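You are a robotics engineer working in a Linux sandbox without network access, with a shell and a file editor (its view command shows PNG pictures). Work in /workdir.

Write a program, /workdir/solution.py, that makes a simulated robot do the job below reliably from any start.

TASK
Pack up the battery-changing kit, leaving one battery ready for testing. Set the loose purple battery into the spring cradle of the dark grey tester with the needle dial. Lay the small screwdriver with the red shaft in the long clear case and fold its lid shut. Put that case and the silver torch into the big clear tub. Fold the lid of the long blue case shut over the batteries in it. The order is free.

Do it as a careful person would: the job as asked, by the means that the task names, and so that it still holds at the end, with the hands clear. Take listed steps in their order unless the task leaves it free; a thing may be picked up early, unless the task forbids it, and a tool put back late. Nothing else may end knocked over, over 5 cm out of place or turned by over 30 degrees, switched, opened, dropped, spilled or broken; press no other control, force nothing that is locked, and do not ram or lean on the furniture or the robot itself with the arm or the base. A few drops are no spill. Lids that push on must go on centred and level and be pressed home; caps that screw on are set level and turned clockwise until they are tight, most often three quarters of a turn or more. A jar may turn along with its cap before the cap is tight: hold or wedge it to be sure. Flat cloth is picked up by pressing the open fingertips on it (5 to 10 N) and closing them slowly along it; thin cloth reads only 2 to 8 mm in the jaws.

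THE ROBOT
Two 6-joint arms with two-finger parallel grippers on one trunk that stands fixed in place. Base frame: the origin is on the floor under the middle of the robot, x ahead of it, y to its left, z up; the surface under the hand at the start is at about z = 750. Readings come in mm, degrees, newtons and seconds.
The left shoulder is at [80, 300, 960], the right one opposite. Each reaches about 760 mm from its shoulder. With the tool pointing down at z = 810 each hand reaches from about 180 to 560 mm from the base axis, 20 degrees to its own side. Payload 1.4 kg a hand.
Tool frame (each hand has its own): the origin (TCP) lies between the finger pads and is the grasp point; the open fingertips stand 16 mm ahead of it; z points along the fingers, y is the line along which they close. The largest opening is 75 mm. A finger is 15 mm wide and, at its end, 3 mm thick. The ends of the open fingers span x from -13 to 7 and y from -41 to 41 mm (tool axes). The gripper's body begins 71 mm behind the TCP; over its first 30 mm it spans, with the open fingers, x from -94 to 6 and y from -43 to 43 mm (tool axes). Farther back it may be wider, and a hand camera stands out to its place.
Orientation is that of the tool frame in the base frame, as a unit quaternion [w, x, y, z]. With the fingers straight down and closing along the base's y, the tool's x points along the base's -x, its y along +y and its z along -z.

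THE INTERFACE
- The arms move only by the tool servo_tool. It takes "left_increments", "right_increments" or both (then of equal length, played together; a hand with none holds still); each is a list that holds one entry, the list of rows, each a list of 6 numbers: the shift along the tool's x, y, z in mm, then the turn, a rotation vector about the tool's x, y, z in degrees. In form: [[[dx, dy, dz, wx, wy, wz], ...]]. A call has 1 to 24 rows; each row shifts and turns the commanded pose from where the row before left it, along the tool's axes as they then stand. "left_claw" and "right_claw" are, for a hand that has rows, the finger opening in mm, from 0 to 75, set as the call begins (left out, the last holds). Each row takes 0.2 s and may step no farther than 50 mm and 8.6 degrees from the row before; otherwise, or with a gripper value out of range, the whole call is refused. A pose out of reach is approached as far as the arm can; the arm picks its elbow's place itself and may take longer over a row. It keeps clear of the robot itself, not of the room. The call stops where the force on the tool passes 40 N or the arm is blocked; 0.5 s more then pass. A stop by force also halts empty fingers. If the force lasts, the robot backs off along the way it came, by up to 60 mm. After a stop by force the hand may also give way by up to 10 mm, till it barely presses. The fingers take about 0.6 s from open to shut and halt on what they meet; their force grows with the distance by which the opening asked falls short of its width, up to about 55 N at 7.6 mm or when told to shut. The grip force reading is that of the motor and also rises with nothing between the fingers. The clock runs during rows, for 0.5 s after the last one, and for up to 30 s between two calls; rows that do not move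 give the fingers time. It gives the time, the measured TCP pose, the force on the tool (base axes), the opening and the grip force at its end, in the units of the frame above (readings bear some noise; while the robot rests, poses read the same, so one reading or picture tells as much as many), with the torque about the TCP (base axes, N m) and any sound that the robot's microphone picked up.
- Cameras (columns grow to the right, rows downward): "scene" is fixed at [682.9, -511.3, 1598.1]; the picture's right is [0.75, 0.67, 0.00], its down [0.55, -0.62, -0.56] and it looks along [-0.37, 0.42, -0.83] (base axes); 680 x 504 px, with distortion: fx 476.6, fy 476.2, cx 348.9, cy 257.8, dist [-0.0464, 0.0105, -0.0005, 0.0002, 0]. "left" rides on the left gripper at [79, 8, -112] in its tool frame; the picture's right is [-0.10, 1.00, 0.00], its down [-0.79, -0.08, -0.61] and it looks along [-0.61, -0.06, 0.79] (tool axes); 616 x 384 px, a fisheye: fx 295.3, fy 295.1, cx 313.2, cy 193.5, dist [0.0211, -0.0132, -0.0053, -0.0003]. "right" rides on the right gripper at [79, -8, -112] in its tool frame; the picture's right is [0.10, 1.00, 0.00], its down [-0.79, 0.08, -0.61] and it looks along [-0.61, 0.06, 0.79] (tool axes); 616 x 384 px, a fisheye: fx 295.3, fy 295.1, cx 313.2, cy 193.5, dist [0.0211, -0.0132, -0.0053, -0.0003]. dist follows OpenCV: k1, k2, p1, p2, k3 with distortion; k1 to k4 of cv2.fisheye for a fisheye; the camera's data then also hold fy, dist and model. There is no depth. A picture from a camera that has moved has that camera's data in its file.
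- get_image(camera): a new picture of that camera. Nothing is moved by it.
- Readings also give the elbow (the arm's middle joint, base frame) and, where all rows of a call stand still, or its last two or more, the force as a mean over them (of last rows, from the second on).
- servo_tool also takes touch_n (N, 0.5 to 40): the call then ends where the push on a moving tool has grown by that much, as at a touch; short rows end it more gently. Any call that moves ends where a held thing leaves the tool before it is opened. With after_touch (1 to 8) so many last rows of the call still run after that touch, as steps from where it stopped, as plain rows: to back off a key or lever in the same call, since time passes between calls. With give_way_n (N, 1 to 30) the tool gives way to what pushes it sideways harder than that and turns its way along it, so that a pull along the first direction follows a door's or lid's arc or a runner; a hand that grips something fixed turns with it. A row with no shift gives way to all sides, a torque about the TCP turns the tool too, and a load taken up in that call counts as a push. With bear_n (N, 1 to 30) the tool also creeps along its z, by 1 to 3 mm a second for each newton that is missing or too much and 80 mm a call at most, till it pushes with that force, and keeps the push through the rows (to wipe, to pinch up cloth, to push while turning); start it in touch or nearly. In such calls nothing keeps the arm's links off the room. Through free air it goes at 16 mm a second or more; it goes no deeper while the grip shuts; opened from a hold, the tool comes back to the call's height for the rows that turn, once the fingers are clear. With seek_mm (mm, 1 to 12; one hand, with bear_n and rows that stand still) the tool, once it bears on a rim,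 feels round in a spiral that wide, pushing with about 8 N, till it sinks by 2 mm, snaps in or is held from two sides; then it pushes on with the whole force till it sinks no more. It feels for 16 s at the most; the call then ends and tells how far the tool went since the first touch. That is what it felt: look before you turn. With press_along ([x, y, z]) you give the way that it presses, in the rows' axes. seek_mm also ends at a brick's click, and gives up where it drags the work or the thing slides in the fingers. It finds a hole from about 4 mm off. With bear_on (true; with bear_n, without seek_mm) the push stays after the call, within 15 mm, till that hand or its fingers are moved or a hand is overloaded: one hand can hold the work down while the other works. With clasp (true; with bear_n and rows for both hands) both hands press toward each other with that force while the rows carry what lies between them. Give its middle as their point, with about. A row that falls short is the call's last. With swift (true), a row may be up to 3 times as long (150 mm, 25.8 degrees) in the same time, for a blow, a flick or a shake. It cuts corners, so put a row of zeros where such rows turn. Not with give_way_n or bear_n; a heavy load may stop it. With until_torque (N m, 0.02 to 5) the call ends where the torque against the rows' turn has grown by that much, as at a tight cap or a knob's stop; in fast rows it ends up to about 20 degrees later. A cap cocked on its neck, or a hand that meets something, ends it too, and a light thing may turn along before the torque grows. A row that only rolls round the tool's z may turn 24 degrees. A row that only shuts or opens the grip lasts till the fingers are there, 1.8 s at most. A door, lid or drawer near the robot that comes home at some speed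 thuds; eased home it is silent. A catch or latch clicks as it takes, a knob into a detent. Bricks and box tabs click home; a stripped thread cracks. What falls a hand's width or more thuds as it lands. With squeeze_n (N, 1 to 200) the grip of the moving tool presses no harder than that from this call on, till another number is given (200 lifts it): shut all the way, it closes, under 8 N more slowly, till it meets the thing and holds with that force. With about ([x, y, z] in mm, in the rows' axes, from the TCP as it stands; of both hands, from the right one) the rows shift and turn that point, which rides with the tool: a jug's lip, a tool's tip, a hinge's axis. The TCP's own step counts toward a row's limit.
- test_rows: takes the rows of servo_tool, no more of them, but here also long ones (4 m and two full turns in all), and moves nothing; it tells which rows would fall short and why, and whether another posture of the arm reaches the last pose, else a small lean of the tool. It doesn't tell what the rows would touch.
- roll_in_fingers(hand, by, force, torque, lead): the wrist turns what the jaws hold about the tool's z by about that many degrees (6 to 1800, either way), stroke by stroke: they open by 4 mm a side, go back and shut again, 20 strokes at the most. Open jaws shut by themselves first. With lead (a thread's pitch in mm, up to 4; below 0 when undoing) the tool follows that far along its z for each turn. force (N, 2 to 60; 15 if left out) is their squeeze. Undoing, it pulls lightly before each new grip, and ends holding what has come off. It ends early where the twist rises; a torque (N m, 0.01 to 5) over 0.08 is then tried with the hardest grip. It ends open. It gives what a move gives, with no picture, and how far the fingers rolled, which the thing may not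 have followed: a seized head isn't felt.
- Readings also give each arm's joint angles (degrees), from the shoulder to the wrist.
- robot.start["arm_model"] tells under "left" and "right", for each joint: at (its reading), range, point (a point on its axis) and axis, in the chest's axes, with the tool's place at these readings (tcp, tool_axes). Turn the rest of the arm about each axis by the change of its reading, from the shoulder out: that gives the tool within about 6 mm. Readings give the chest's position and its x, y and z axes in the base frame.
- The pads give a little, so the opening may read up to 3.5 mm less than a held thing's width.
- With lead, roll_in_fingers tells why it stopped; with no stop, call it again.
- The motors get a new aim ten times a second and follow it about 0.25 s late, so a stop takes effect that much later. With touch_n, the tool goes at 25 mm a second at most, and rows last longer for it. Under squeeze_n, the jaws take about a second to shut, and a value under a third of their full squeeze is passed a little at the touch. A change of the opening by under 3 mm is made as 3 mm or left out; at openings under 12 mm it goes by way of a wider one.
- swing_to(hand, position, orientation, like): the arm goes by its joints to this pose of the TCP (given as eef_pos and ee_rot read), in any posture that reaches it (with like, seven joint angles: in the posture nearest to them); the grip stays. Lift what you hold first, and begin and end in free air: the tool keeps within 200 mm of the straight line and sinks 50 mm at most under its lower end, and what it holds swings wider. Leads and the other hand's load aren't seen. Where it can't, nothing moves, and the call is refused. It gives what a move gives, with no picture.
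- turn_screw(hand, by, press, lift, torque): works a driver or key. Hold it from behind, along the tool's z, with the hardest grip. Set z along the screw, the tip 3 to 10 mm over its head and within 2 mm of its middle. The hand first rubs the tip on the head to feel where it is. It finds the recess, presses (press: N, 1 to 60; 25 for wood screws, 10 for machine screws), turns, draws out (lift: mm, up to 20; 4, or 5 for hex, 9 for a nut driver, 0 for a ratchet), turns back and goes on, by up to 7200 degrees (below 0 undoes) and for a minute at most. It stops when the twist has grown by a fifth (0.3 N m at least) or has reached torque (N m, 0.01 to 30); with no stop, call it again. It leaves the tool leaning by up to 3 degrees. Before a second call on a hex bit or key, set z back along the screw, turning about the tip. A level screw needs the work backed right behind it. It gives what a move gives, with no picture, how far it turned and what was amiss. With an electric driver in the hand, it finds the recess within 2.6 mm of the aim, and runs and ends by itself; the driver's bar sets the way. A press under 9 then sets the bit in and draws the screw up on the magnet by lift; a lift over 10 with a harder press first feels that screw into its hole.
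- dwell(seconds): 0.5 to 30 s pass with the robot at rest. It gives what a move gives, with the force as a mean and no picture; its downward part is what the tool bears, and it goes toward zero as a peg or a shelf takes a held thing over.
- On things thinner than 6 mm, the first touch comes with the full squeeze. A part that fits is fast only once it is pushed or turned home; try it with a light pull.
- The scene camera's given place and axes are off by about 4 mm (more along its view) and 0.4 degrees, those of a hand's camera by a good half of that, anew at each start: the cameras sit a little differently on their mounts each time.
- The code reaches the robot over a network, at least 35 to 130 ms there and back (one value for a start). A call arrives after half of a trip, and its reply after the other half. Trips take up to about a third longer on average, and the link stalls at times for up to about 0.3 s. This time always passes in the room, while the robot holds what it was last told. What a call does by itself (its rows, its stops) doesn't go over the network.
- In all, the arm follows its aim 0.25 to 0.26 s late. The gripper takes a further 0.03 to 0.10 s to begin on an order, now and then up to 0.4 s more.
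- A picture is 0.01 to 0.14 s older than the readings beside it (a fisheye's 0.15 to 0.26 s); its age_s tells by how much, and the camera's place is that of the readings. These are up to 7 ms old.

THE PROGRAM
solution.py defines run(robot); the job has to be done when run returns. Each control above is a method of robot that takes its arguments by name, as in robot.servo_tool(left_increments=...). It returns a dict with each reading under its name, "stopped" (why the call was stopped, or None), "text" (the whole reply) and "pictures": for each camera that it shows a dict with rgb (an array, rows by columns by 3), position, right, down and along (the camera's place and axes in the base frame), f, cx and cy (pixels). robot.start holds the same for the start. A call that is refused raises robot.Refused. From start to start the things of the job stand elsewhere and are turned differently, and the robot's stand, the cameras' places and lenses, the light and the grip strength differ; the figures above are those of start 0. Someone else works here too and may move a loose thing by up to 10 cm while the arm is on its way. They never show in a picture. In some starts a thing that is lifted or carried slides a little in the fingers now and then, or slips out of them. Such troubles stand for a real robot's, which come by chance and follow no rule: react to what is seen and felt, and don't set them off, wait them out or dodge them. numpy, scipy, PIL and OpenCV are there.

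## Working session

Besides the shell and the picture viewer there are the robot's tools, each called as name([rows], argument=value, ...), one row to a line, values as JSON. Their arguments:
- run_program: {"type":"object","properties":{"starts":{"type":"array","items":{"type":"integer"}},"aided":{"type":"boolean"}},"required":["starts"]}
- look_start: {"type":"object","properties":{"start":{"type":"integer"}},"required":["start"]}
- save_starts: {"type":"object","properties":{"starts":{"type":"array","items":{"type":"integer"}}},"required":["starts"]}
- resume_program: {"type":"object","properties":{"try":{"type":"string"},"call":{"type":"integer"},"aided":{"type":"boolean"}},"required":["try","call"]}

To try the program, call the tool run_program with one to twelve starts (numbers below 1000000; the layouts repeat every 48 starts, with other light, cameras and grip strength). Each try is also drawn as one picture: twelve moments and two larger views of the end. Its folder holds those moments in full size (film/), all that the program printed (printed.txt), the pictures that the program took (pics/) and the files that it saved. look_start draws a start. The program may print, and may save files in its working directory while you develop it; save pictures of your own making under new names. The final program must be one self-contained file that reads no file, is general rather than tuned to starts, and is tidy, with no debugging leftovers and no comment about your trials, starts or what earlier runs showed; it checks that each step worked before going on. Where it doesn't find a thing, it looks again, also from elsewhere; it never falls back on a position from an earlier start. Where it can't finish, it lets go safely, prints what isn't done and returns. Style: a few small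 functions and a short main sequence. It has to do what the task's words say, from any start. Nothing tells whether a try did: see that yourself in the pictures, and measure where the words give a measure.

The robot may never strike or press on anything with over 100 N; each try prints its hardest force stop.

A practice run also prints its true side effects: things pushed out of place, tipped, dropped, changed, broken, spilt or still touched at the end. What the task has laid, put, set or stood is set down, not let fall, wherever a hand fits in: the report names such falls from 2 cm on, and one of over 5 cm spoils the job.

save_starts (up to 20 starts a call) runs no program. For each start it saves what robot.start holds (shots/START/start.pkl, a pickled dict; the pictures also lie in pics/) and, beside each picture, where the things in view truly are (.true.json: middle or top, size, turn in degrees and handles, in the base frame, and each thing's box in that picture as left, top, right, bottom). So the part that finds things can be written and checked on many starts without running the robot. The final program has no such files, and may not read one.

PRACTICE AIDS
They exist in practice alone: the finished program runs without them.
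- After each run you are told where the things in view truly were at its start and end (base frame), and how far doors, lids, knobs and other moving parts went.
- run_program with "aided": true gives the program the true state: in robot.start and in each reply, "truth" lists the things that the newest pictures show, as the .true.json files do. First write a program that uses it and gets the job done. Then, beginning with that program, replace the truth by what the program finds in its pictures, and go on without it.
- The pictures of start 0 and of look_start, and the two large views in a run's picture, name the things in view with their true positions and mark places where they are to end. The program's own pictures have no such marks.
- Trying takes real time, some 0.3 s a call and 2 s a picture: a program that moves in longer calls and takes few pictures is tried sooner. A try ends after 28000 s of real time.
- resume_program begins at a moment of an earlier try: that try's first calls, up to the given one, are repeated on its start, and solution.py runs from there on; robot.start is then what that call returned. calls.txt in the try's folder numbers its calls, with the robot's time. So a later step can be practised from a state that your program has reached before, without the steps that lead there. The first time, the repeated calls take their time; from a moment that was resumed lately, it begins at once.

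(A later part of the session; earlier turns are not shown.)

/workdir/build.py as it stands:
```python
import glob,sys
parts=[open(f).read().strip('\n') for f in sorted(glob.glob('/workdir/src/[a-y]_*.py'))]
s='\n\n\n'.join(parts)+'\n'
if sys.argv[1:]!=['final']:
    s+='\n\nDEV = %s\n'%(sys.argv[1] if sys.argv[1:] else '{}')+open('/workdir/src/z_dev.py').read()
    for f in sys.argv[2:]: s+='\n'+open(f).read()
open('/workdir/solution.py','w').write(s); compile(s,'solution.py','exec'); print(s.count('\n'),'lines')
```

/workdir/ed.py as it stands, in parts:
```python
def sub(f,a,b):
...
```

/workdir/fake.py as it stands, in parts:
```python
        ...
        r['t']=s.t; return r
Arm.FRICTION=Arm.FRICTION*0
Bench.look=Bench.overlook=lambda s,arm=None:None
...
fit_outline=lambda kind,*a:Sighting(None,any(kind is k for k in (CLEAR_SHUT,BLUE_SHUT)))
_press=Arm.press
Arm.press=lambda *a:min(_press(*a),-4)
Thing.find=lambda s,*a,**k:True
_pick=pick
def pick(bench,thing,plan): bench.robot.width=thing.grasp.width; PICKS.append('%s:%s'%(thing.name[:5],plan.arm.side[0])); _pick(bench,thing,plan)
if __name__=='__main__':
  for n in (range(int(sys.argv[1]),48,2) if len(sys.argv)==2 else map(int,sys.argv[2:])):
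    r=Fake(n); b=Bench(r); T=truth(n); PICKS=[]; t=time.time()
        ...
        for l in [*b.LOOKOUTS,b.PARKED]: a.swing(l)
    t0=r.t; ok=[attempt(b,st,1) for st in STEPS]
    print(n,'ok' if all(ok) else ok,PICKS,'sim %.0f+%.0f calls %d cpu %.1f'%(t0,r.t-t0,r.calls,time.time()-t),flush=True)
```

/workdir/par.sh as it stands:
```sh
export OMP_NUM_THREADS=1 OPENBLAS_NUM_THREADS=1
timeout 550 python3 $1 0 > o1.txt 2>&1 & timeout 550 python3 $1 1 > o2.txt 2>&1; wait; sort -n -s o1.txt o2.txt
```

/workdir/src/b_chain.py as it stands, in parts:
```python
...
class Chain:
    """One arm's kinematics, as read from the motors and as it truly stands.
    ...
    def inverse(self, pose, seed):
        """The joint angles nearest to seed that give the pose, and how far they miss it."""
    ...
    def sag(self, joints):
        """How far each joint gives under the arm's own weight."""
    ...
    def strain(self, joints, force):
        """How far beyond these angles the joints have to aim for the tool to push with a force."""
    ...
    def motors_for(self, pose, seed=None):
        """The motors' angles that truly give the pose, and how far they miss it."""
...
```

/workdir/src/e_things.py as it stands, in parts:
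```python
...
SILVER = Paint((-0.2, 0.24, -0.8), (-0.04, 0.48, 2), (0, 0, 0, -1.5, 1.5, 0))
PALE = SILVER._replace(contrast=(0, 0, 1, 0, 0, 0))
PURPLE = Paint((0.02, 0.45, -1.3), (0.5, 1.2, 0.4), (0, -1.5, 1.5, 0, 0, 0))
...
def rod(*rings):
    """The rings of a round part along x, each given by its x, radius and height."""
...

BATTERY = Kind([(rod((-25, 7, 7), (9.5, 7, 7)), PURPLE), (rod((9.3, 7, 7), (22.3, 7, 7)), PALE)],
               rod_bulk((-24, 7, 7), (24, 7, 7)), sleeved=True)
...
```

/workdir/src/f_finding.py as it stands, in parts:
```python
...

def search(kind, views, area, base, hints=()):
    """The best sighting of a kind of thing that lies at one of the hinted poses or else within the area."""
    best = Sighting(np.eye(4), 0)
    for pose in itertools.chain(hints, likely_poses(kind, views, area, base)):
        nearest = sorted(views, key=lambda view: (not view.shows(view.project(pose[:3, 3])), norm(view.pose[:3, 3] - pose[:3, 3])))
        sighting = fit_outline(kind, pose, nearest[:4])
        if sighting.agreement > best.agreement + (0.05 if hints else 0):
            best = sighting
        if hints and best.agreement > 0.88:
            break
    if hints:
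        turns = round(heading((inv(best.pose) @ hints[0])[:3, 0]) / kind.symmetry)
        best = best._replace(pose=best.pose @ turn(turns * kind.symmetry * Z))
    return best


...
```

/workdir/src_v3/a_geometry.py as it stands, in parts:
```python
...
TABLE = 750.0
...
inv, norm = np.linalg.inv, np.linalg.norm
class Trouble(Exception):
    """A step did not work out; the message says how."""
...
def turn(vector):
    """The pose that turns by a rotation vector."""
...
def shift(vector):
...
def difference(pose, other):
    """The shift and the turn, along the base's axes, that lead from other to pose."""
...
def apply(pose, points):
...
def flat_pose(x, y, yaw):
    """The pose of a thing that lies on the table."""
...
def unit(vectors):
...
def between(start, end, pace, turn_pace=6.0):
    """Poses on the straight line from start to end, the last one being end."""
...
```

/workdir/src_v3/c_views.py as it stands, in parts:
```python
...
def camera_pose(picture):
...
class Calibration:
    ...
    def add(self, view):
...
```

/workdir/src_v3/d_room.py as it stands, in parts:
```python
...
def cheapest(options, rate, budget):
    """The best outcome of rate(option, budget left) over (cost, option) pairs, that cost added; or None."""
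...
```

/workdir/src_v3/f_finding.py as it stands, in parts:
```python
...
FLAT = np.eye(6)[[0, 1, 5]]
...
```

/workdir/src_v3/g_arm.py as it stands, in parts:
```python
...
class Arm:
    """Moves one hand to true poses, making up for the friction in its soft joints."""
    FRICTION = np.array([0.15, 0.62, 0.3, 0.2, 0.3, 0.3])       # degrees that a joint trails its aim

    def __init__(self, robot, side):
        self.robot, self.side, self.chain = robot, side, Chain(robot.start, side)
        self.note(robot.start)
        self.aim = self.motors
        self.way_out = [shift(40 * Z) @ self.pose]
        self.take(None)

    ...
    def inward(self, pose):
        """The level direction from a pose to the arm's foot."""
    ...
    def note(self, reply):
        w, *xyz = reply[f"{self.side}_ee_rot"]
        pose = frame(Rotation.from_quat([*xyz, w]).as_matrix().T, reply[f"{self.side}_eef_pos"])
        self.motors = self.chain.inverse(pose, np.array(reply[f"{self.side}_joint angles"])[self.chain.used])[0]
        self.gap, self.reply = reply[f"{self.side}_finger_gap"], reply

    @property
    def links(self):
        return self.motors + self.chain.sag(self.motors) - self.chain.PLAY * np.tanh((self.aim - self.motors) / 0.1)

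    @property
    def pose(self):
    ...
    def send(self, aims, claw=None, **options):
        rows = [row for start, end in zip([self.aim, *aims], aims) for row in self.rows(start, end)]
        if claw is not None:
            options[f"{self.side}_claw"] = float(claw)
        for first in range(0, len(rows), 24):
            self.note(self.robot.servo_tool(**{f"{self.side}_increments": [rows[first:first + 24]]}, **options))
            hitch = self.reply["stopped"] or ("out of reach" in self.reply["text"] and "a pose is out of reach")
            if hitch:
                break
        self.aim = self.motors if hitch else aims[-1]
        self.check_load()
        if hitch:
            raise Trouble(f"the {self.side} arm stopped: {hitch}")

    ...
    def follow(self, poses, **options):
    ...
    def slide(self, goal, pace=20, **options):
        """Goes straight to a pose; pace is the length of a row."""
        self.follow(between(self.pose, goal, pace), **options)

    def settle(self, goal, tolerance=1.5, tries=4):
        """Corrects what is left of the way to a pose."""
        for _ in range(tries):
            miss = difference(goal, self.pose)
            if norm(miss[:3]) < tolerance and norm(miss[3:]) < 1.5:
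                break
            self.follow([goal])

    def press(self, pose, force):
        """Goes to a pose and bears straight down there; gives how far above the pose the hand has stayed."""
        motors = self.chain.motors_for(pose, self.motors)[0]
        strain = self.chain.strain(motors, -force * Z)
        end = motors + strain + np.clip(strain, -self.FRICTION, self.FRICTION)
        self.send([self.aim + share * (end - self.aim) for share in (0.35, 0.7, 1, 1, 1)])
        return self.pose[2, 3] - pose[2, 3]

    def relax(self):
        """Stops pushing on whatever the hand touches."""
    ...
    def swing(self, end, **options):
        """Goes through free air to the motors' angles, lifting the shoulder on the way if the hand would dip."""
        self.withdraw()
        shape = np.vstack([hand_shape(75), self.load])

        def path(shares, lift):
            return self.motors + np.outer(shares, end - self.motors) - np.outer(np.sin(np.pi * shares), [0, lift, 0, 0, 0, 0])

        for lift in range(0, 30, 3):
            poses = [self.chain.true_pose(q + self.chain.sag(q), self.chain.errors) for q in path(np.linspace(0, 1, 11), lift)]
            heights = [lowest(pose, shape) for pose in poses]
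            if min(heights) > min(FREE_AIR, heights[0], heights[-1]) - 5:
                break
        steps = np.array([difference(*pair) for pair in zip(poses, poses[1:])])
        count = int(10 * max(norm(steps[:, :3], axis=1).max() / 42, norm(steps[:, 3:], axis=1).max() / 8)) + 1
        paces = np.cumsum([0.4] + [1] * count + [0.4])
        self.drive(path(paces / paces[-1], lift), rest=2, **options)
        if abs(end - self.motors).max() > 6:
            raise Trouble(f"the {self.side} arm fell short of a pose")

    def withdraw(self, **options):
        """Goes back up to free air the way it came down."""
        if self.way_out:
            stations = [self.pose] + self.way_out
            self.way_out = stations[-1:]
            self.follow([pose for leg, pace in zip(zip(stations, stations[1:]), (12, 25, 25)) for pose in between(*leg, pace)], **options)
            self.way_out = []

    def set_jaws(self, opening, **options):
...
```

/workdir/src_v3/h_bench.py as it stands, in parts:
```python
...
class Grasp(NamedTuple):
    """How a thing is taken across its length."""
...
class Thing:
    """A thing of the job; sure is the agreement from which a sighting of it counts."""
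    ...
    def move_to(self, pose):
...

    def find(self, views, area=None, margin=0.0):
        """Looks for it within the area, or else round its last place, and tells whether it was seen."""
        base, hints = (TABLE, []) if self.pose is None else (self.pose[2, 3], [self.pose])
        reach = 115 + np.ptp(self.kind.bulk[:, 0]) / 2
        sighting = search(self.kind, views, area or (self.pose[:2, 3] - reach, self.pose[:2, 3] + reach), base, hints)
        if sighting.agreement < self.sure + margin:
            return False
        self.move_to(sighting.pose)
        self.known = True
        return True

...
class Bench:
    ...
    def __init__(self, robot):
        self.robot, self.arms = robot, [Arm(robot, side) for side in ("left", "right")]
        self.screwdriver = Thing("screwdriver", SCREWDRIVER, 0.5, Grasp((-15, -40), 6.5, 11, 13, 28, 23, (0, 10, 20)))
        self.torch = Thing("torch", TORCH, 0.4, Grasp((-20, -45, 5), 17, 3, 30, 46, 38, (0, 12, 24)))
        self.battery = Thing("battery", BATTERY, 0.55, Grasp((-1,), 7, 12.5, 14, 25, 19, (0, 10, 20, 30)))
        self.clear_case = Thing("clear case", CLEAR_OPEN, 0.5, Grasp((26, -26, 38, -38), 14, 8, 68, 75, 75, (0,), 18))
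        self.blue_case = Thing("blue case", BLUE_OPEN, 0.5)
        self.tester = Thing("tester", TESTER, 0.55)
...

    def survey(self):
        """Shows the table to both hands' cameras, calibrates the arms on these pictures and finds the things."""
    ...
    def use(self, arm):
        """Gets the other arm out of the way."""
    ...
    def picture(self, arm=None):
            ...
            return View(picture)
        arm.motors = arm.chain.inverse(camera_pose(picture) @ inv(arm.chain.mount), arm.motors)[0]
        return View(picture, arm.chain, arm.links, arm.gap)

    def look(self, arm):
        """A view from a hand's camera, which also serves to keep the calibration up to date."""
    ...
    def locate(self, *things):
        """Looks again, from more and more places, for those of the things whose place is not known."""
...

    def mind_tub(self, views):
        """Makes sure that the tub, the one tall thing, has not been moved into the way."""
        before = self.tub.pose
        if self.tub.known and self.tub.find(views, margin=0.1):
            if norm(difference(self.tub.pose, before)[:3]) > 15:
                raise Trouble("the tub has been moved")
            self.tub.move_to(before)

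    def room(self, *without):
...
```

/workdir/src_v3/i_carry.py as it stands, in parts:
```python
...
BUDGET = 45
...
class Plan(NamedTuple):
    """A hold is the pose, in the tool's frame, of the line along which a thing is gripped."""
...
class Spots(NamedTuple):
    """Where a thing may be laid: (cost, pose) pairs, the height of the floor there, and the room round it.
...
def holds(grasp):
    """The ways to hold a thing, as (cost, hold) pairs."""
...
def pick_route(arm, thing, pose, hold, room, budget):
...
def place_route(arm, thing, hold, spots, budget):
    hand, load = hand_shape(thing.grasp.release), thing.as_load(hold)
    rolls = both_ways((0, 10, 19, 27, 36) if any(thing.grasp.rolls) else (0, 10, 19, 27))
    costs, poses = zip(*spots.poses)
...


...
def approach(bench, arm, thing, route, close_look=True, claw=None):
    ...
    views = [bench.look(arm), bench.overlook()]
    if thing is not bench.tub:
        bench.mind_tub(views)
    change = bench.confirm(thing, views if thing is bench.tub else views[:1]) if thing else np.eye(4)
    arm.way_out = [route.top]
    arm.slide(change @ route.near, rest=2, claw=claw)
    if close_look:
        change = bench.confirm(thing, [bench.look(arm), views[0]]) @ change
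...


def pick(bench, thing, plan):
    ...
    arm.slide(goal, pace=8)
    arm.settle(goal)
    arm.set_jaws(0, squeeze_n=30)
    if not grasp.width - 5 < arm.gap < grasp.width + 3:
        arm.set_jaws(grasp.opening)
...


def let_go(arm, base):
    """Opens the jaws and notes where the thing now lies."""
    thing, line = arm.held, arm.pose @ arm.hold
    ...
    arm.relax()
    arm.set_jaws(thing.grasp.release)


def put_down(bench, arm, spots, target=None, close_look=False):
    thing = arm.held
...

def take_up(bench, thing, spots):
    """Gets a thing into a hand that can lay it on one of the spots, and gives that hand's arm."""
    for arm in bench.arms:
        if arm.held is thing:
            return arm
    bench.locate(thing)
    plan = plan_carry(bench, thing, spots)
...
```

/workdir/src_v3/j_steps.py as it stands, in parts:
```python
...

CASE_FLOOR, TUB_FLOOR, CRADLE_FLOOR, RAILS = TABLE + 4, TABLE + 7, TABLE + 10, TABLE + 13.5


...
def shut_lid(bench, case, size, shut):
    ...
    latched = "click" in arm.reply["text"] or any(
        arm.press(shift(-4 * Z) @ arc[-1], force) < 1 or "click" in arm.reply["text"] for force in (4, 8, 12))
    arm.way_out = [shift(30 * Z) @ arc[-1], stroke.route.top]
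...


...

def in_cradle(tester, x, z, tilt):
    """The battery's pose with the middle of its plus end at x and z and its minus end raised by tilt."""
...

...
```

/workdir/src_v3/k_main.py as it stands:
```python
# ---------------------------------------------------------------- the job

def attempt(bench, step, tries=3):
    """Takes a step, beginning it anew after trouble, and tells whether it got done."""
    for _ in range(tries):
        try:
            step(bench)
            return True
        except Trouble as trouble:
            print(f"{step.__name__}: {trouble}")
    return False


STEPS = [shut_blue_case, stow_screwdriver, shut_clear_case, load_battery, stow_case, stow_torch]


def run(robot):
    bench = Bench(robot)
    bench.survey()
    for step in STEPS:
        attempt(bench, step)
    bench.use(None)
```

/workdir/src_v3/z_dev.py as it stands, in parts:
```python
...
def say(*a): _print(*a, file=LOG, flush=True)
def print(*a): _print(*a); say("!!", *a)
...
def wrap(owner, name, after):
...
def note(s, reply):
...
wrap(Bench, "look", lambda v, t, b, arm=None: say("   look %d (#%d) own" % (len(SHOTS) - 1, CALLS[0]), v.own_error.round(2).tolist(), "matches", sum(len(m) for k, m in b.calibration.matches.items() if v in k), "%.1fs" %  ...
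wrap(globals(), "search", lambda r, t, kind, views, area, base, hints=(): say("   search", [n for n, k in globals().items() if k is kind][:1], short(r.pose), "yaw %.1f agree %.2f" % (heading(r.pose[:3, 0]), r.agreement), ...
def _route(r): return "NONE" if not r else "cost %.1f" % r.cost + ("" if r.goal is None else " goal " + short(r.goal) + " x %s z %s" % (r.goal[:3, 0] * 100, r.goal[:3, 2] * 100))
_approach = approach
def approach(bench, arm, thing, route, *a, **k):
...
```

View /workdir/v/a.png

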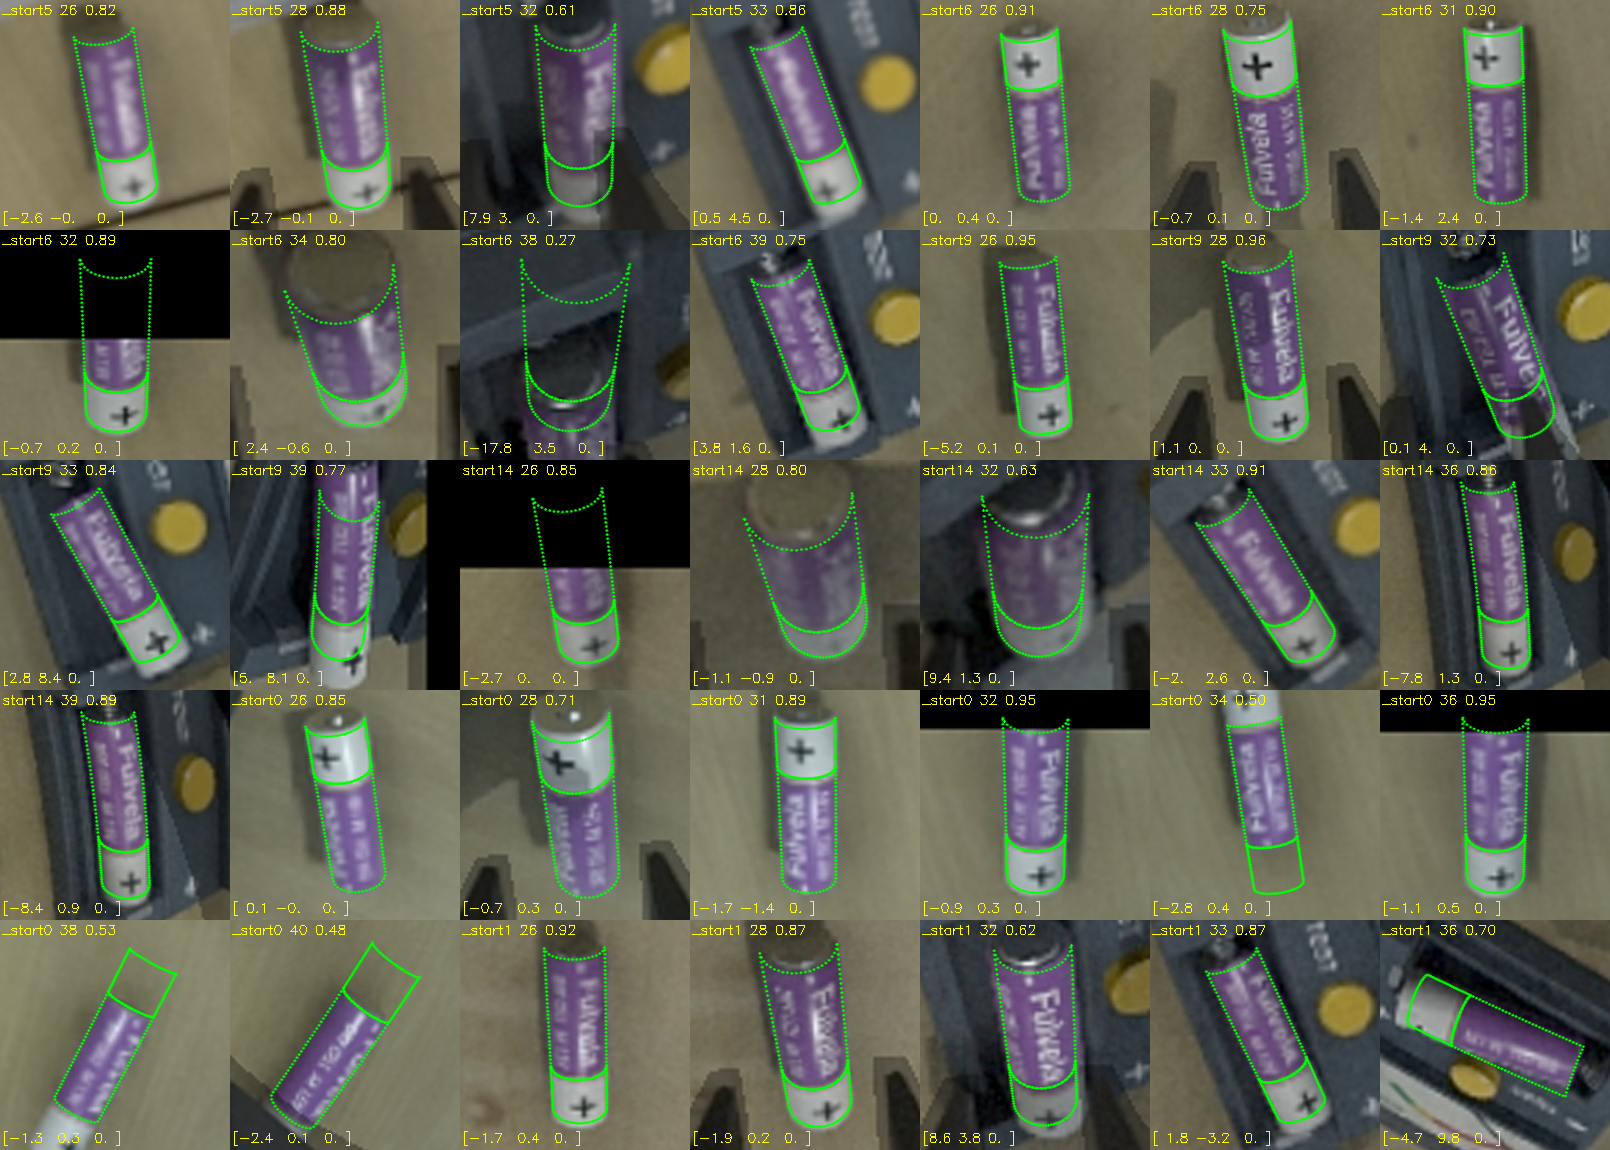

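```bash
cd /workdir; cat > e6.py <<'E'
from ed import sub
sub('e','contrast=(0, 0, 1, 0, 0, 0))','contrast=(0, 1, 0, 0, 0, 0))')
sub('e','(rod((-25, 7, 7), (9.5, 7, 7)), PURPLE), (rod((9.3, 7, 7), (22.3, 7, 7)), PALE)','(rod((-24.5, 7, 7), (9.5, 7, 7)), PURPLE), (rod((9.5, 7, 7), (23, 7, 7)), PALE)')
sub('f','def search(kind, views, area, base, hints=()):','def search(kind, views, area, base, hints=(), freedoms=FLAT):')
sub('f','fit_outline(kind, pose, nearest[:4])','fit_outline(kind, pose, nearest[:4], freedoms)')
# arm
sub('g','FRICTION = np.array([0.15, 0.62, 0.3, 0.2, 0.3, 0.3])       #','FRICTION = np.array([0.36, 0.65, 0.3, 0.22, 0.38, 0.3])     #')
sub('g','''        self.note(robot.start)
        self.aim = self.motors
''','''        self.motors, self.adrift = self.chain.home, False
        self.note(robot.start)
        self.aim = self.motors = self.reading
''')
sub('g','''        self.motors = self.chain.inverse(pose, np.array(reply[f"{self.side}_joint angles"])[self.chain.used])[0]
        self.gap, self.reply = reply[f"{self.side}_finger_gap"], reply

    @property
    def links(self):
        return self.motors + self.chain.sag(self.motors) - self.chain.PLAY * np.tanh((self.aim - self.motors) / 0.1)
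''','''        self.read(pose, np.array(reply[f"{self.side}_joint angles"])[self.chain.used])
        self.gap, self.reply = reply[f"{self.side}_finger_gap"], reply

    def read(self, pose, seed):
        """Takes in a reading of the tool's pose; the joints follow their readings only beyond their play."""
        self.reading = self.chain.inverse(pose, seed)[0]
        self.motors = np.clip(self.motors, self.reading - self.chain.PLAY, self.reading + self.chain.PLAY)

    @property
    def links(self):
        return self.motors + self.chain.sag(self.motors)
''')
sub('g','''        for first in range(0, len(rows), 24):
''','''        for aim in aims:
            self.motors = np.clip(self.motors, aim - self.FRICTION - 0.2, aim + self.FRICTION + 0.2)
        for first in range(0, len(rows), 24):
''')
sub('g','''        self.aim = self.motors if hitch else aims[-1]
''','''        self.aim, self.adrift = (self.reading, True) if hitch else (aims[-1], self.adrift)
''')
sub('g','''        self.follow(between(self.pose, goal, pace), **options)
''','''        self.follow(between(self.pose, goal, pace), **options)
        if norm(difference(goal, self.pose)[:3]) > 12:
            raise Trouble(f"something is in the way of the {self.side} hand")
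''')
sub('g','''        """Corrects what is left of the way to a pose."""
''','''        """Corrects what is left of the way to a pose, and gives how far off the hand has stayed."""
''')
sub('g','''            self.follow([goal])

''','''            self.follow([goal])
        return norm(difference(goal, self.pose)[:3])

''')
sub('g','''    def press(self, pose, force):
        """Goes to a pose and bears straight down there; gives how far above the pose the hand has stayed."""
''','''    def press(self, pose, force):
        """Goes to a pose and bears there with a force; gives how far above the pose the hand has stayed."""
''')
sub('g','self.chain.strain(motors, -force * Z)','self.chain.strain(motors, force)')
sub('g','''        self.withdraw()
        shape =''','''        self.withdraw()
        if self.adrift:
            self.anchor()
        shape =''')
sub('g','''    def withdraw(self, **options):''','''    def anchor(self):
        """Gives the arm a known aim again, which a stop takes away."""
        self.aim, self.adrift = self.reading, False
        self.note(self.robot.swing_to(hand=self.side, position=self.reply[f"{self.side}_eef_pos"],
                                      orientation=self.reply[f"{self.side}_ee_rot"],
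                                      like=self.reply[f"{self.side}_joint angles"]))

    def withdraw(self, **options):''')
# bench
sub('h','''        arm.motors = arm.chain.inverse(camera_pose(picture) @ inv(arm.chain.mount), arm.motors)[0]
''','''        arm.read(camera_pose(picture) @ inv(arm.chain.mount), arm.motors)
''')
sub('h','def find(self, views, area=None, margin=0.0):','def find(self, views, area=None, margin=0.0, freedoms=FLAT):')
sub('h','''        sighting = search(self.kind, views, area or (self.pose[:2, 3] - reach, self.pose[:2, 3] + reach), base, hints)
''','''        area = area or (self.pose[:2, 3] - reach, self.pose[:2, 3] + reach)
        sighting = search(self.kind, views, area, base, hints, freedoms)
''')
sub('h','Thing("battery", BATTERY, 0.55,','Thing("battery", BATTERY, 0.58,')
sub('h','''    def mind_tub(self, views):
        """Makes sure that the tub, the one tall thing, has not been moved into the way."""
        before = self.tub.pose
        if self.tub.known and self.tub.find(views, margin=0.1):
            if norm(difference(self.tub.pose, before)[:3]) > 15:
                raise Trouble("the tub has been moved")
            self.tub.move_to(before)
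''','''    def mind_others(self, views, *own):
        """Makes sure that none of the other things on the table has been moved, maybe into the way."""
        for thing in self.things:
            if thing.known and thing not in own and thing.pose[2, 3] < TABLE + 1:
                before, agreement = thing.pose, fit_outline(thing.kind, thing.pose, views).agreement
                if agreement < thing.sure and thing.find(views, margin=max(0.1, agreement + 0.25 - thing.sure)):
                    if norm(difference(thing.pose, before)[:3]) > 15:
                        raise Trouble(f"the {thing.name} has been moved")
                    thing.move_to(before)
''')
sub('i','''    if thing is not bench.tub:
        bench.mind_tub(views)
''','''    bench.mind_others(views, thing, arm.held)
''')
sub('i','''    arm.way_out = [route.top]
    arm.slide(change @ route.near, rest=2, claw=claw)
''','''    if claw is not None:
        arm.set_jaws(claw)
    arm.way_out = [route.top]
    arm.slide(change @ route.near, rest=2)
''')
sub('i','''    arm.settle(goal)
    arm.set_jaws(0, squeeze_n=30)
''','''    if arm.settle(goal) > 5:
        raise Trouble(f"the jaws do not get round the {thing.name}")
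    arm.set_jaws(0, squeeze_n=30)
''')
sub('i','''    arm.set_jaws(thing.grasp.release)
''','''    arm.set_jaws(thing.grasp.release)
    if arm.gap < thing.grasp.release - 2:
        arm.set_jaws(arm.gap)
''')
sub('i','''    """Opens the jaws and notes where the thing now lies."""''','''    """Opens the jaws as far as there is room for them, and notes where the thing now lies."""''')
sub('i','(0, 10, 19, 27, 36) if','(0, 10, 19, 27, 35, 43) if')
sub('i','''        if arm.held is thing:
            return arm
''','''        if arm.held is thing and place_route(arm, thing, arm.hold, spots, np.inf):
            return arm
    put_back(bench)
''')
sub('i','''def take_up(bench''','''def put_back(bench):
    """Lays whatever is in a hand back where it came from."""
    for arm in bench.arms:
        if arm.held:
            thing = arm.held
            put_down(bench, arm, Spots([(0, thing.pose)], thing.pose[2, 3], bench.room(thing)))


def take_up(bench''')
sub('j','arm.press(shift(-4 * Z) @ arc[-1], force)','arm.press(shift(-4 * Z) @ arc[-1], -force * Z)')
s=open('src/j_steps.py').read(); s=s[:s.index('def in_cradle')]
s+='''def in_cradle(tester, x, z, tilt, y=0.0):
    """The battery's pose with the middle of its plus end at x, y and z and its minus end raised by tilt."""
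    return tester.pose @ shift([x, y, z]) @ turn(tilt * Y) @ shift([-25, 0, -7])


def off_seat(bench):
    """How far the battery's minus and plus ends are from their seats, along the tester's axes."""
    ends = apply(inv(bench.tester.pose) @ bench.battery.pose, [[-25, 0, 7], [25, 0, 7]])
    return ends - [[PLATE - 50, 0, SEAT], [PLATE, 0, SEAT]]


def between_contacts(bench):
    return np.all(abs(off_seat(bench)) < [[4, 5, 12], [4, 5, 7]])


def meet_plate(bench, arm, grip):
    """Slides the battery along the cradle till its plus end nudges the tester, and gives that end's supposed x."""
    tester, before = bench.tester, bench.tester.pose
    for x in PLATE + np.array([1, 3.5, 6]):
        arm.slide(in_cradle(tester, x, SEAT + 1.5, TILT) @ grip, pace=3, rest=2)
        if not tester.find([bench.look(arm)]) or (inv(before) @ tester.pose)[0, 3] > 0.8:
            break
    return apply(inv(tester.pose) @ arm.pose @ inv(grip), [25, 0, 7])[0]


def insert_battery(bench):
    """Sets the battery's plus end against the cradle's plate and levels it, which pushes the spring back."""
    battery, tester = bench.battery, bench.tester
    entry = PLATE - 7, SEAT + 3, TILT
    spots = Spots([(0, in_cradle(tester, *entry))], CRADLE_FLOOR, bench.room(battery), in_cradle(tester, PLATE, SEAT + 2, 0))
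    arm = take_up(bench, battery, spots)
    goal = approach(bench, arm, tester, place_route(arm, battery, arm.hold, spots, np.inf))
    grip = inv(in_cradle(tester, *entry)) @ goal
    arm.slide(shift(7 * Z) @ goal, pace=8)
    arm.settle(shift(7 * Z) @ goal)
    arm.slide(goal, pace=3)
    arm.settle(goal, tolerance=2, tries=2)
    x, y = meet_plate(bench, arm, grip) + 1, -1.5 * np.sign(goal[:3, 2] @ tester.pose[:3, 1])
    arm.follow([in_cradle(tester, x, SEAT + 2 * share, TILT - (TILT + 2) * share, y) @ grip for share in np.linspace(0, 1, 8)])
    arm.press(in_cradle(tester, x, SEAT + 3, -2, y) @ grip, -5 * Z)
    let_go(arm, CRADLE_FLOOR + 2)
    arm.way_out[0] = shift(32 * unit(Z - arm.pose[:3, 2])) @ arm.pose
    arm.withdraw()


ASTRIDE = Grasp((0,), 7, 21, 10, 10, 10, (0, 10, 19, 27, 35, 43))


def plan_press(bench):
    """The best arm and route to bring the fingertips astride the battery in its seat."""
    seat, room = in_cradle(bench.tester, PLATE, SEAT, 0), bench.room(bench.battery)

    def rate(option, budget):
        route = pick_route(option[0], Thing("seat", BATTERY, 0, ASTRIDE), seat, option[1], room, budget)
        return route and Plan(route.cost, *option, route)

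    plan = cheapest([(2 * cost, (arm, hold)) for arm in bench.arms for cost, hold in holds(ASTRIDE)], rate, 2 * BUDGET)
    if not plan:
        raise Trouble("neither hand reaches the battery in the cradle")
    return plan


def inspect_cradle(bench, plan):
    """Finds the battery in pictures from two sides, which tell its height too."""
    arm, top, views = plan.arm, plan.route.top, []
    bench.use(arm)
    for distance in (130, 0):
        arm.swing(arm.chain.motors_for(shift(distance * arm.inward(top)) @ top)[0], claw=75)
        views.append(bench.look(arm))
    bench.tester.known = bench.tester.find(views)
    bench.battery.known = bench.battery.find(views, freedoms=LOOSE)
    if not (bench.tester.known and bench.battery.known):
        raise Trouble("the battery is not to be seen in the tester")


def press_battery(bench, plan):
    """Presses the battery down with the fingertips astride it, nearer to its higher end."""
    arm, tester = plan.arm, bench.tester
    minus, plus = off_seat(bench)
    _, y, z = (minus + plus) / 2
    goal = approach(bench, arm, tester, plan.route, claw=ASTRIDE.opening)
    along, across = tester.pose[:3, 0], tester.pose[:3, 1]
    goal = shift(np.clip(1.5 * (plus[2] - minus[2]), -10, 10) * along + np.clip(y, -1.5, 1.5) * across) @ goal
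    fingers = unit(goal[:3, 2] - along * (along @ goal[:3, 2]))
    astride = shift((y - np.clip(y, -1.5, 1.5)) * across + z * Z) @ goal
    arm.slide(shift(-10 * fingers) @ astride, pace=8)
    arm.settle(shift(-10 * fingers) @ astride)
    arm.slide(astride, pace=4)
    arm.press(goal, 8 * unit(fingers - Z))
    arm.relax()
    arm.way_out[0] = shift(-32 * fingers) @ arm.pose
    arm.withdraw()


def load_battery(bench):
    bench.locate(bench.tester, bench.battery)
    if not between_contacts(bench):
        insert_battery(bench)
    for _ in range(4):
        plan = plan_press(bench)
        inspect_cradle(bench, plan)
        if not between_contacts(bench):
            break
        if off_seat(bench)[:, 2].max() < 1.8:
            return
        press_battery(bench, plan)
    raise Trouble("the battery does not sit in the cradle")
'''
s=s.replace("CASE_FLOOR, TUB_FLOOR, CRADLE_FLOOR, RAILS = TABLE + 4, TABLE + 7, TABLE + 10, TABLE + 13.5\n","""CASE_FLOOR, TUB_FLOOR, CRADLE_FLOOR = TABLE + 4, TABLE + 7, TABLE + 10
PLATE, SEAT = 26, 17        # in the tester's frame: the x of the plus contact and the z of a seated battery's axis
TILT = 18                   # of the battery as its plus end goes in
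""")
open('src/j_steps.py','w').write(s)
open('src/k_main.py','w').write('''# ---------------------------------------------------------------- the job

JOB = {     # each step with its words and the step that it has to wait for
    shut_blue_case: ("shut the blue case", None),
    stow_screwdriver: ("lay the screwdriver in the clear case", None),
    shut_clear_case: ("shut the clear case", stow_screwdriver),
    load_battery: ("set the battery into the tester", None),
    stow_case: ("put the clear case into the tub", shut_clear_case),
    stow_torch: ("put the torch into the tub", None),
}


def attempt(bench, step, tries=4):
    """Takes a step, beginning it anew after trouble, and tells whether it got done."""
    for _ in range(tries):
        try:
            bench.locate(bench.tub)
            step(bench)
            return True
        except (Trouble, bench.robot.Refused) as trouble:
            print(f"{step.__name__}: {trouble}")
    return False


def run(robot):
    bench, done = Bench(robot), {None}
    bench.survey()
    for step in 2 * list(JOB):
        if step not in done and JOB[step][1] in done:
            if attempt(bench, step):
                done.add(step)
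            else:
                attempt(bench, put_back)
    bench.use(None)
    for step in JOB:
        if step not in done:
            print("Not done:", JOB[step][0])
''')
E
python3 e6.py
python3 - <<'E'
s=open('/workdir/src/z_dev.py').read()
s=s.replace('base, hints=(): say("   search"','base, hints=(), freedoms=None: say("   search"')
s=s.replace('def _route(r)','''def _true_off(b):
    T={t["name"]:t for t in b.robot.truth or []}
    if "doubtful battery" not in T or "tester cradle" not in T: return ""
    c=T["tester cradle"]; t=T["doubtful battery"]
    return "TRUE %s yaw %g span %g" % (apply(inv(flat_pose(*c["top"][:2],c["yaw"])),t["centre"])-[1,0,17], t["yaw"]-c["yaw"], np.ptp(t["foot_top_z"]))
wrap(globals(), "inspect_cradle", lambda r, t, b, plan: say("   OFF", *off_seat(b), _true_off(b)))
wrap(globals(), "meet_plate", lambda r, t, b, *a: say("   PLATE at %.1f" % r, _true_off(b)))
wrap(globals(), "let_go", lambda r, t, arm, base: base > TABLE + 9 and say("   LET GO", _true_off(arm)))
def _route(r)''')
open('/workdir/src/z_dev.py','w').write(s)
s=open('/workdir/fake.py').read()
s=s.replace("for st in STEPS","for st in JOB").replace("Thing.find=lambda s,*a,**k:True","""Thing.find=lambda s,*a,**k:True
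Bench.mind_others=lambda *a:None
_pb=press_battery
def press_battery(b,plan): _pb(b,plan); b.battery.pose=in_cradle(b.tester,PLATE,SEAT,0)
def meet_plate(b,arm,grip): arm.slide(in_cradle(b.tester,PLATE,SEAT+1.5,TILT)@grip); return PLATE""").replace("Arm.FRICTION=Arm.FRICTION*0","Arm.FRICTION=Arm.FRICTION*0; Chain.PLAY=Chain.PLAY*0")
open('/workdir/fake.py','w').write(s)
E
bash par.sh fake.py
```

```text
load_battery: the battery does not sit in the cradle
0 [True, True, True, False, True, True] ['screw:l', 'batte:l', 'batte:l', 'clear:l', 'clear:r', 'torch:r'] sim 36+205 calls 118 cpu 4.7
load_battery: the battery does not sit in the cradle
load_battery: the battery does not sit in the cradle
load_battery: the battery does not sit in the cradle
load_battery: the battery does not sit in the cradle
load_battery: the battery does not sit in the cradle
load_battery: the battery does not sit in the cradle
load_battery: the battery does not sit in the cradle
load_battery: the battery does not sit in the cradle
load_battery: the battery does not sit in the cradle
load_battery: the battery does not sit in the cradle
stow_case: neither hand reaches into the tub
stow_torch: neither hand can take the torch to its place
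load_battery: the battery does not sit in the cradle
load_battery: the battery does not sit in the cradle
load_battery: the battery does not sit in the cradle
load_battery: the battery does not sit in the cradle
load_battery: the battery does not sit in the cradle
load_battery: the battery does not sit in the cradle
load_battery: the battery does not sit in the cradle
load_battery: the battery does not sit in the cradle
load_battery: the battery does not sit in the cradle
load_battery: the battery does not sit in the cradle
load_battery: neither hand can take the battery to its place
stow_case: neither hand can take the clear case to its place
load_battery: the battery does not sit in the cradle
load_battery: the battery does not sit in the cradle
load_battery: the battery does not sit in the cradle
load_battery: the battery does not sit in the cradle
load_battery: the battery does not sit in the cradle
load_battery: the battery does not sit in the cradle
load_battery: the battery does not sit in the cradle
load_battery: the battery does not sit in the cradle
load_battery: the battery does not sit in the cradle
load_battery: the battery does not sit in the cradle
load_battery: the battery does not sit in the cradle
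load_battery: the battery does not sit in the cradle
load_battery: the battery does not sit in the cradle
load_battery: the battery does not sit in the cradle
load_battery: the battery does not sit in the cradle
load_battery: the battery does not sit in the cradle
load_battery: the battery does not sit in the cradle
load_battery: the battery does not sit in the cradle
load_battery: the battery does not sit in the cradle
load_battery: the battery does not sit in the cradle
load_battery: the battery does not sit in the cradle
load_battery: the battery does not sit in the cradle
load_battery: the battery does not sit in the cradle
load_battery: the battery does not sit in the cradle
load_battery: the battery does not sit in the cradle
load_battery: the battery does not sit in the cradle
1 [True, True, True, False, True, True] ['screw:l', 'batte:l', 'clear:l', 'torch:r'] sim 38+148 calls 89 cpu 2.8
2 [True, True, True, False, True, True] ['screw:l', 'batte:l', 'batte:l', 'clear:l', 'clear:r', 'torch:r'] sim 36+205 calls 116 cpu 4.5
3 [True, True, True, False, True, True] ['screw:l', 'batte:l', 'batte:l', 'clear:l', 'clear:r', 'torch:r'] sim 36+198 calls 115 cpu 4.0
4 [True, True, True, False, True, True] ['screw:r', 'batte:l', 'batte:l', 'clear:l', 'clear:r', 'torch:r'] sim 36+206 calls 115 cpu 4.7
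5 [True, True, True, False, True, True] ['screw:l', 'batte:l', 'clear:l', 'torch:l'] sim 38+139 calls 87 cpu 2.8
6 [True, True, True, False, True, True] ['screw:l', 'batte:l', 'batte:l', 'clear:l', 'clear:r', 'torch:r'] sim 37+202 calls 118 cpu 4.5
7 [True, True, True, False, True, True] ['screw:l', 'batte:l', 'batte:l', 'clear:l', 'torch:r'] sim 37+165 calls 101 cpu 3.7
8 [True, True, True, False, True, True] ['screw:l', 'batte:l', 'clear:l', 'torch:r'] sim 38+150 calls 89 cpu 3.9
9 [True, True, True, False, True, True] ['screw:l', 'batte:l', 'clear:l', 'torch:l'] sim 38+162 calls 96 cpu 3.5
10 [True, True, True, False, True, True] ['screw:l', 'batte:l', 'batte:l', 'clear:l', 'clear:r', 'torch:r'] sim 36+193 calls 114 cpu 5.4
11 [True, True, True, False, True, True] ['screw:l', 'batte:l', 'clear:l', 'clear:r', 'torch:r'] sim 36+170 calls 102 cpu 4.3
12 [True, True, True, False, True, True] ['screw:l', 'batte:l', 'clear:l', 'torch:r'] sim 36+147 calls 89 cpu 3.6
13 [True, True, True, False, True, True] ['screw:l', 'batte:l', 'clear:l', 'clear:r', 'torch:r'] sim 36+177 calls 103 cpu 3.6
14 [True, True, True, False, True, True] ['screw:l', 'batte:l', 'clear:l', 'clear:r', 'torch:r'] sim 36+172 calls 103 cpu 4.5
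15 [True, True, True, False, True, True] ['screw:l', 'batte:l', 'clear:l', 'clear:r', 'torch:r'] sim 36+165 calls 100 cpu 3.4
16 [True, True, True, False, True, True] ['screw:l', 'batte:l', 'batte:l', 'clear:l', 'clear:r', 'torch:r'] sim 37+206 calls 117 cpu 5.3
17 [True, True, True, False, True, True] ['screw:l', 'batte:l', 'clear:l', 'clear:r', 'torch:r'] sim 36+169 calls 101 cpu 3.3
18 [True, True, True, False, True, True] ['screw:l', 'batte:l', 'clear:l', 'clear:r', 'torch:r'] sim 36+168 calls 102 cpu 3.9
19 [True, True, True, False, True, True] ['screw:l', 'batte:l', 'clear:l', 'clear:l', 'torch:l'] sim 37+160 calls 99 cpu 4.0
20 [True, True, True, False, False, False] ['screw:l', 'batte:l', 'batte:l'] sim 36+119 calls 75 cpu 3.3
21 [True, True, True, False, True, True] ['screw:l', 'batte:l', 'batte:l', 'clear:l', 'clear:r', 'torch:r'] sim 36+197 calls 115 cpu 6.5
22 [True, True, True, False, True, True] ['screw:l', 'batte:l', 'batte:l', 'clear:r', 'torch:r'] sim 36+177 calls 104 cpu 2.8
23 [True, True, True, False, True, True] ['screw:l', 'batte:l', 'batte:l', 'clear:l', 'clear:r', 'torch:r'] sim 36+185 calls 112 cpu 4.7
24 [True, True, True, False, True, True] ['screw:l', 'batte:l', 'batte:l', 'clear:l', 'clear:r', 'torch:r'] sim 36+193 calls 115 cpu 4.5
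25 [True, True, True, False, True, True] ['screw:l', 'batte:l', 'batte:l', 'clear:r', 'clear:r', 'torch:r'] sim 36+192 calls 115 cpu 5.0
26 [True, True, True, False, True, True] ['screw:l', 'batte:l', 'batte:l', 'clear:l', 'clear:r', 'torch:r'] sim 37+194 calls 114 cpu 4.0
27 [True, True, True, False, True, True] ['screw:l', 'batte:l', 'clear:l', 'clear:r', 'torch:r'] sim 36+166 calls 102 cpu 3.8
28 [True, True, True, False, True, True] ['screw:l', 'batte:l', 'clear:l', 'clear:r', 'torch:r'] sim 37+169 calls 100 cpu 3.1
29 [True, True, True, False, True, True] ['screw:l', 'batte:l', 'batte:l', 'clear:l', 'torch:l'] sim 38+162 calls 99 cpu 3.4
30 [True, True, True, False, True, True] ['screw:l', 'batte:l', 'batte:l', 'clear:l', 'clear:r', 'torch:r'] sim 36+206 calls 118 cpu 5.3
31 [True, True, True, False, True, True] ['screw:l', 'batte:l', 'batte:l', 'clear:l', 'clear:r', 'torch:r'] sim 38+196 calls 115 cpu 5.6
32 [True, True, True, False, True, True] ['screw:r', 'batte:l', 'clear:l', 'clear:r', 'torch:r'] sim 36+174 calls 102 cpu 3.2
33 [True, True, True, False, True, True] ['screw:l', 'batte:l', 'batte:l', 'clear:l', 'clear:r', 'torch:r'] sim 36+195 calls 115 cpu 3.7
34 [True, True, True, False, True, True] ['screw:l', 'batte:l', 'batte:l', 'clear:l', 'torch:r'] sim 38+180 calls 107 cpu 4.0
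35 [True, True, True, False, True, True] ['screw:l', 'batte:l', 'batte:l', 'clear:l', 'clear:r', 'torch:r'] sim 37+200 calls 114 cpu 4.3
36 [True, True, True, False, True, True] ['screw:l', 'batte:l', 'clear:l', 'clear:r', 'torch:r'] sim 36+176 calls 102 cpu 3.9
37 [True, True, True, False, True, True] ['screw:l', 'batte:l', 'clear:l', 'clear:r', 'torch:r'] sim 37+186 calls 106 cpu 3.2
38 [True, True, True, False, True, True] ['screw:l', 'batte:l', 'clear:l', 'clear:r', 'torch:r'] sim 36+179 calls 103 cpu 2.7
39 [True, True, True, False, True, True] ['screw:l', 'batte:l', 'clear:l', 'torch:l'] sim 38+144 calls 88 cpu 2.5
40 [True, True, True, False, True, True] ['screw:l', 'batte:l', 'batte:l', 'clear:l', 'clear:r', 'torch:r'] sim 36+199 calls 116 cpu 4.5
41 [True, True, True, False, True, True] ['screw:l', 'batte:l', 'batte:l', 'clear:l', 'clear:r', 'torch:r'] sim 37+197 calls 115 cpu 5.3
42 [True, True, True, False, False, True] ['screw:r', 'torch:r'] sim 36+93 calls 59 cpu 4.7
43 [True, True, True, False, True, True] ['screw:l', 'batte:l', 'clear:l', 'torch:r'] sim 36+145 calls 88 cpu 2.5
44 [True, True, True, False, True, True] ['screw:l', 'batte:l', 'clear:l', 'clear:r', 'torch:r'] sim 37+172 calls 103 cpu 3.9
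45 [True, True, True, False, True, True] ['screw:l', 'batte:l', 'batte:l', 'clear:l', 'clear:r', 'torch:r'] sim 36+183 calls 111 cpu 5.1
46 [True, True, True, False, True, True] ['screw:l', 'batte:l', 'clear:l', 'torch:r'] sim 36+139 calls 88 cpu 2.7
47 [True, True, True, False, True, True] ['screw:l', 'batte:l', 'batte:l', 'clear:l', 'clear:r', 'torch:r'] sim 37+202 calls 117 cpu 5.6
```

```bash
cd /workdir; sed -i 's/^Arm.press=lambda \*a:min(_press(\*a),-4)/Arm.press=lambda s,p,f:min(_press(s,p,f*0),-4)/' fake.py; sed -i 's/sort -n -s o1.txt o2.txt/cat o1.txt o2.txt > o.txt; grep -v " ok " o.txt; grep -c " ok " o.txt/' par.sh; python3 fake.py - 0 1 4 5 14
```

```text
0 ok ['screw:l', 'batte:l', 'batte:l', 'clear:l', 'clear:r', 'torch:r'] sim 36+222 calls 129 cpu 4.9
1 ok ['screw:l', 'batte:l', 'clear:l', 'torch:r'] sim 38+163 calls 99 cpu 2.8
4 ok ['screw:r', 'batte:l', 'batte:l', 'clear:l', 'clear:r', 'torch:r'] sim 36+220 calls 125 cpu 4.9
5 ok ['screw:l', 'batte:l', 'clear:l', 'torch:l'] sim 38+155 calls 97 cpu 2.9
14 ok ['screw:l', 'batte:l', 'clear:l', 'clear:r', 'torch:r'] sim 36+187 calls 113 cpu 4.3
```

```bash
cd /workdir; python3 build.py "dict(steps=['load_battery'],tries=3,states=1)"
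```

```text
1705 lines
```

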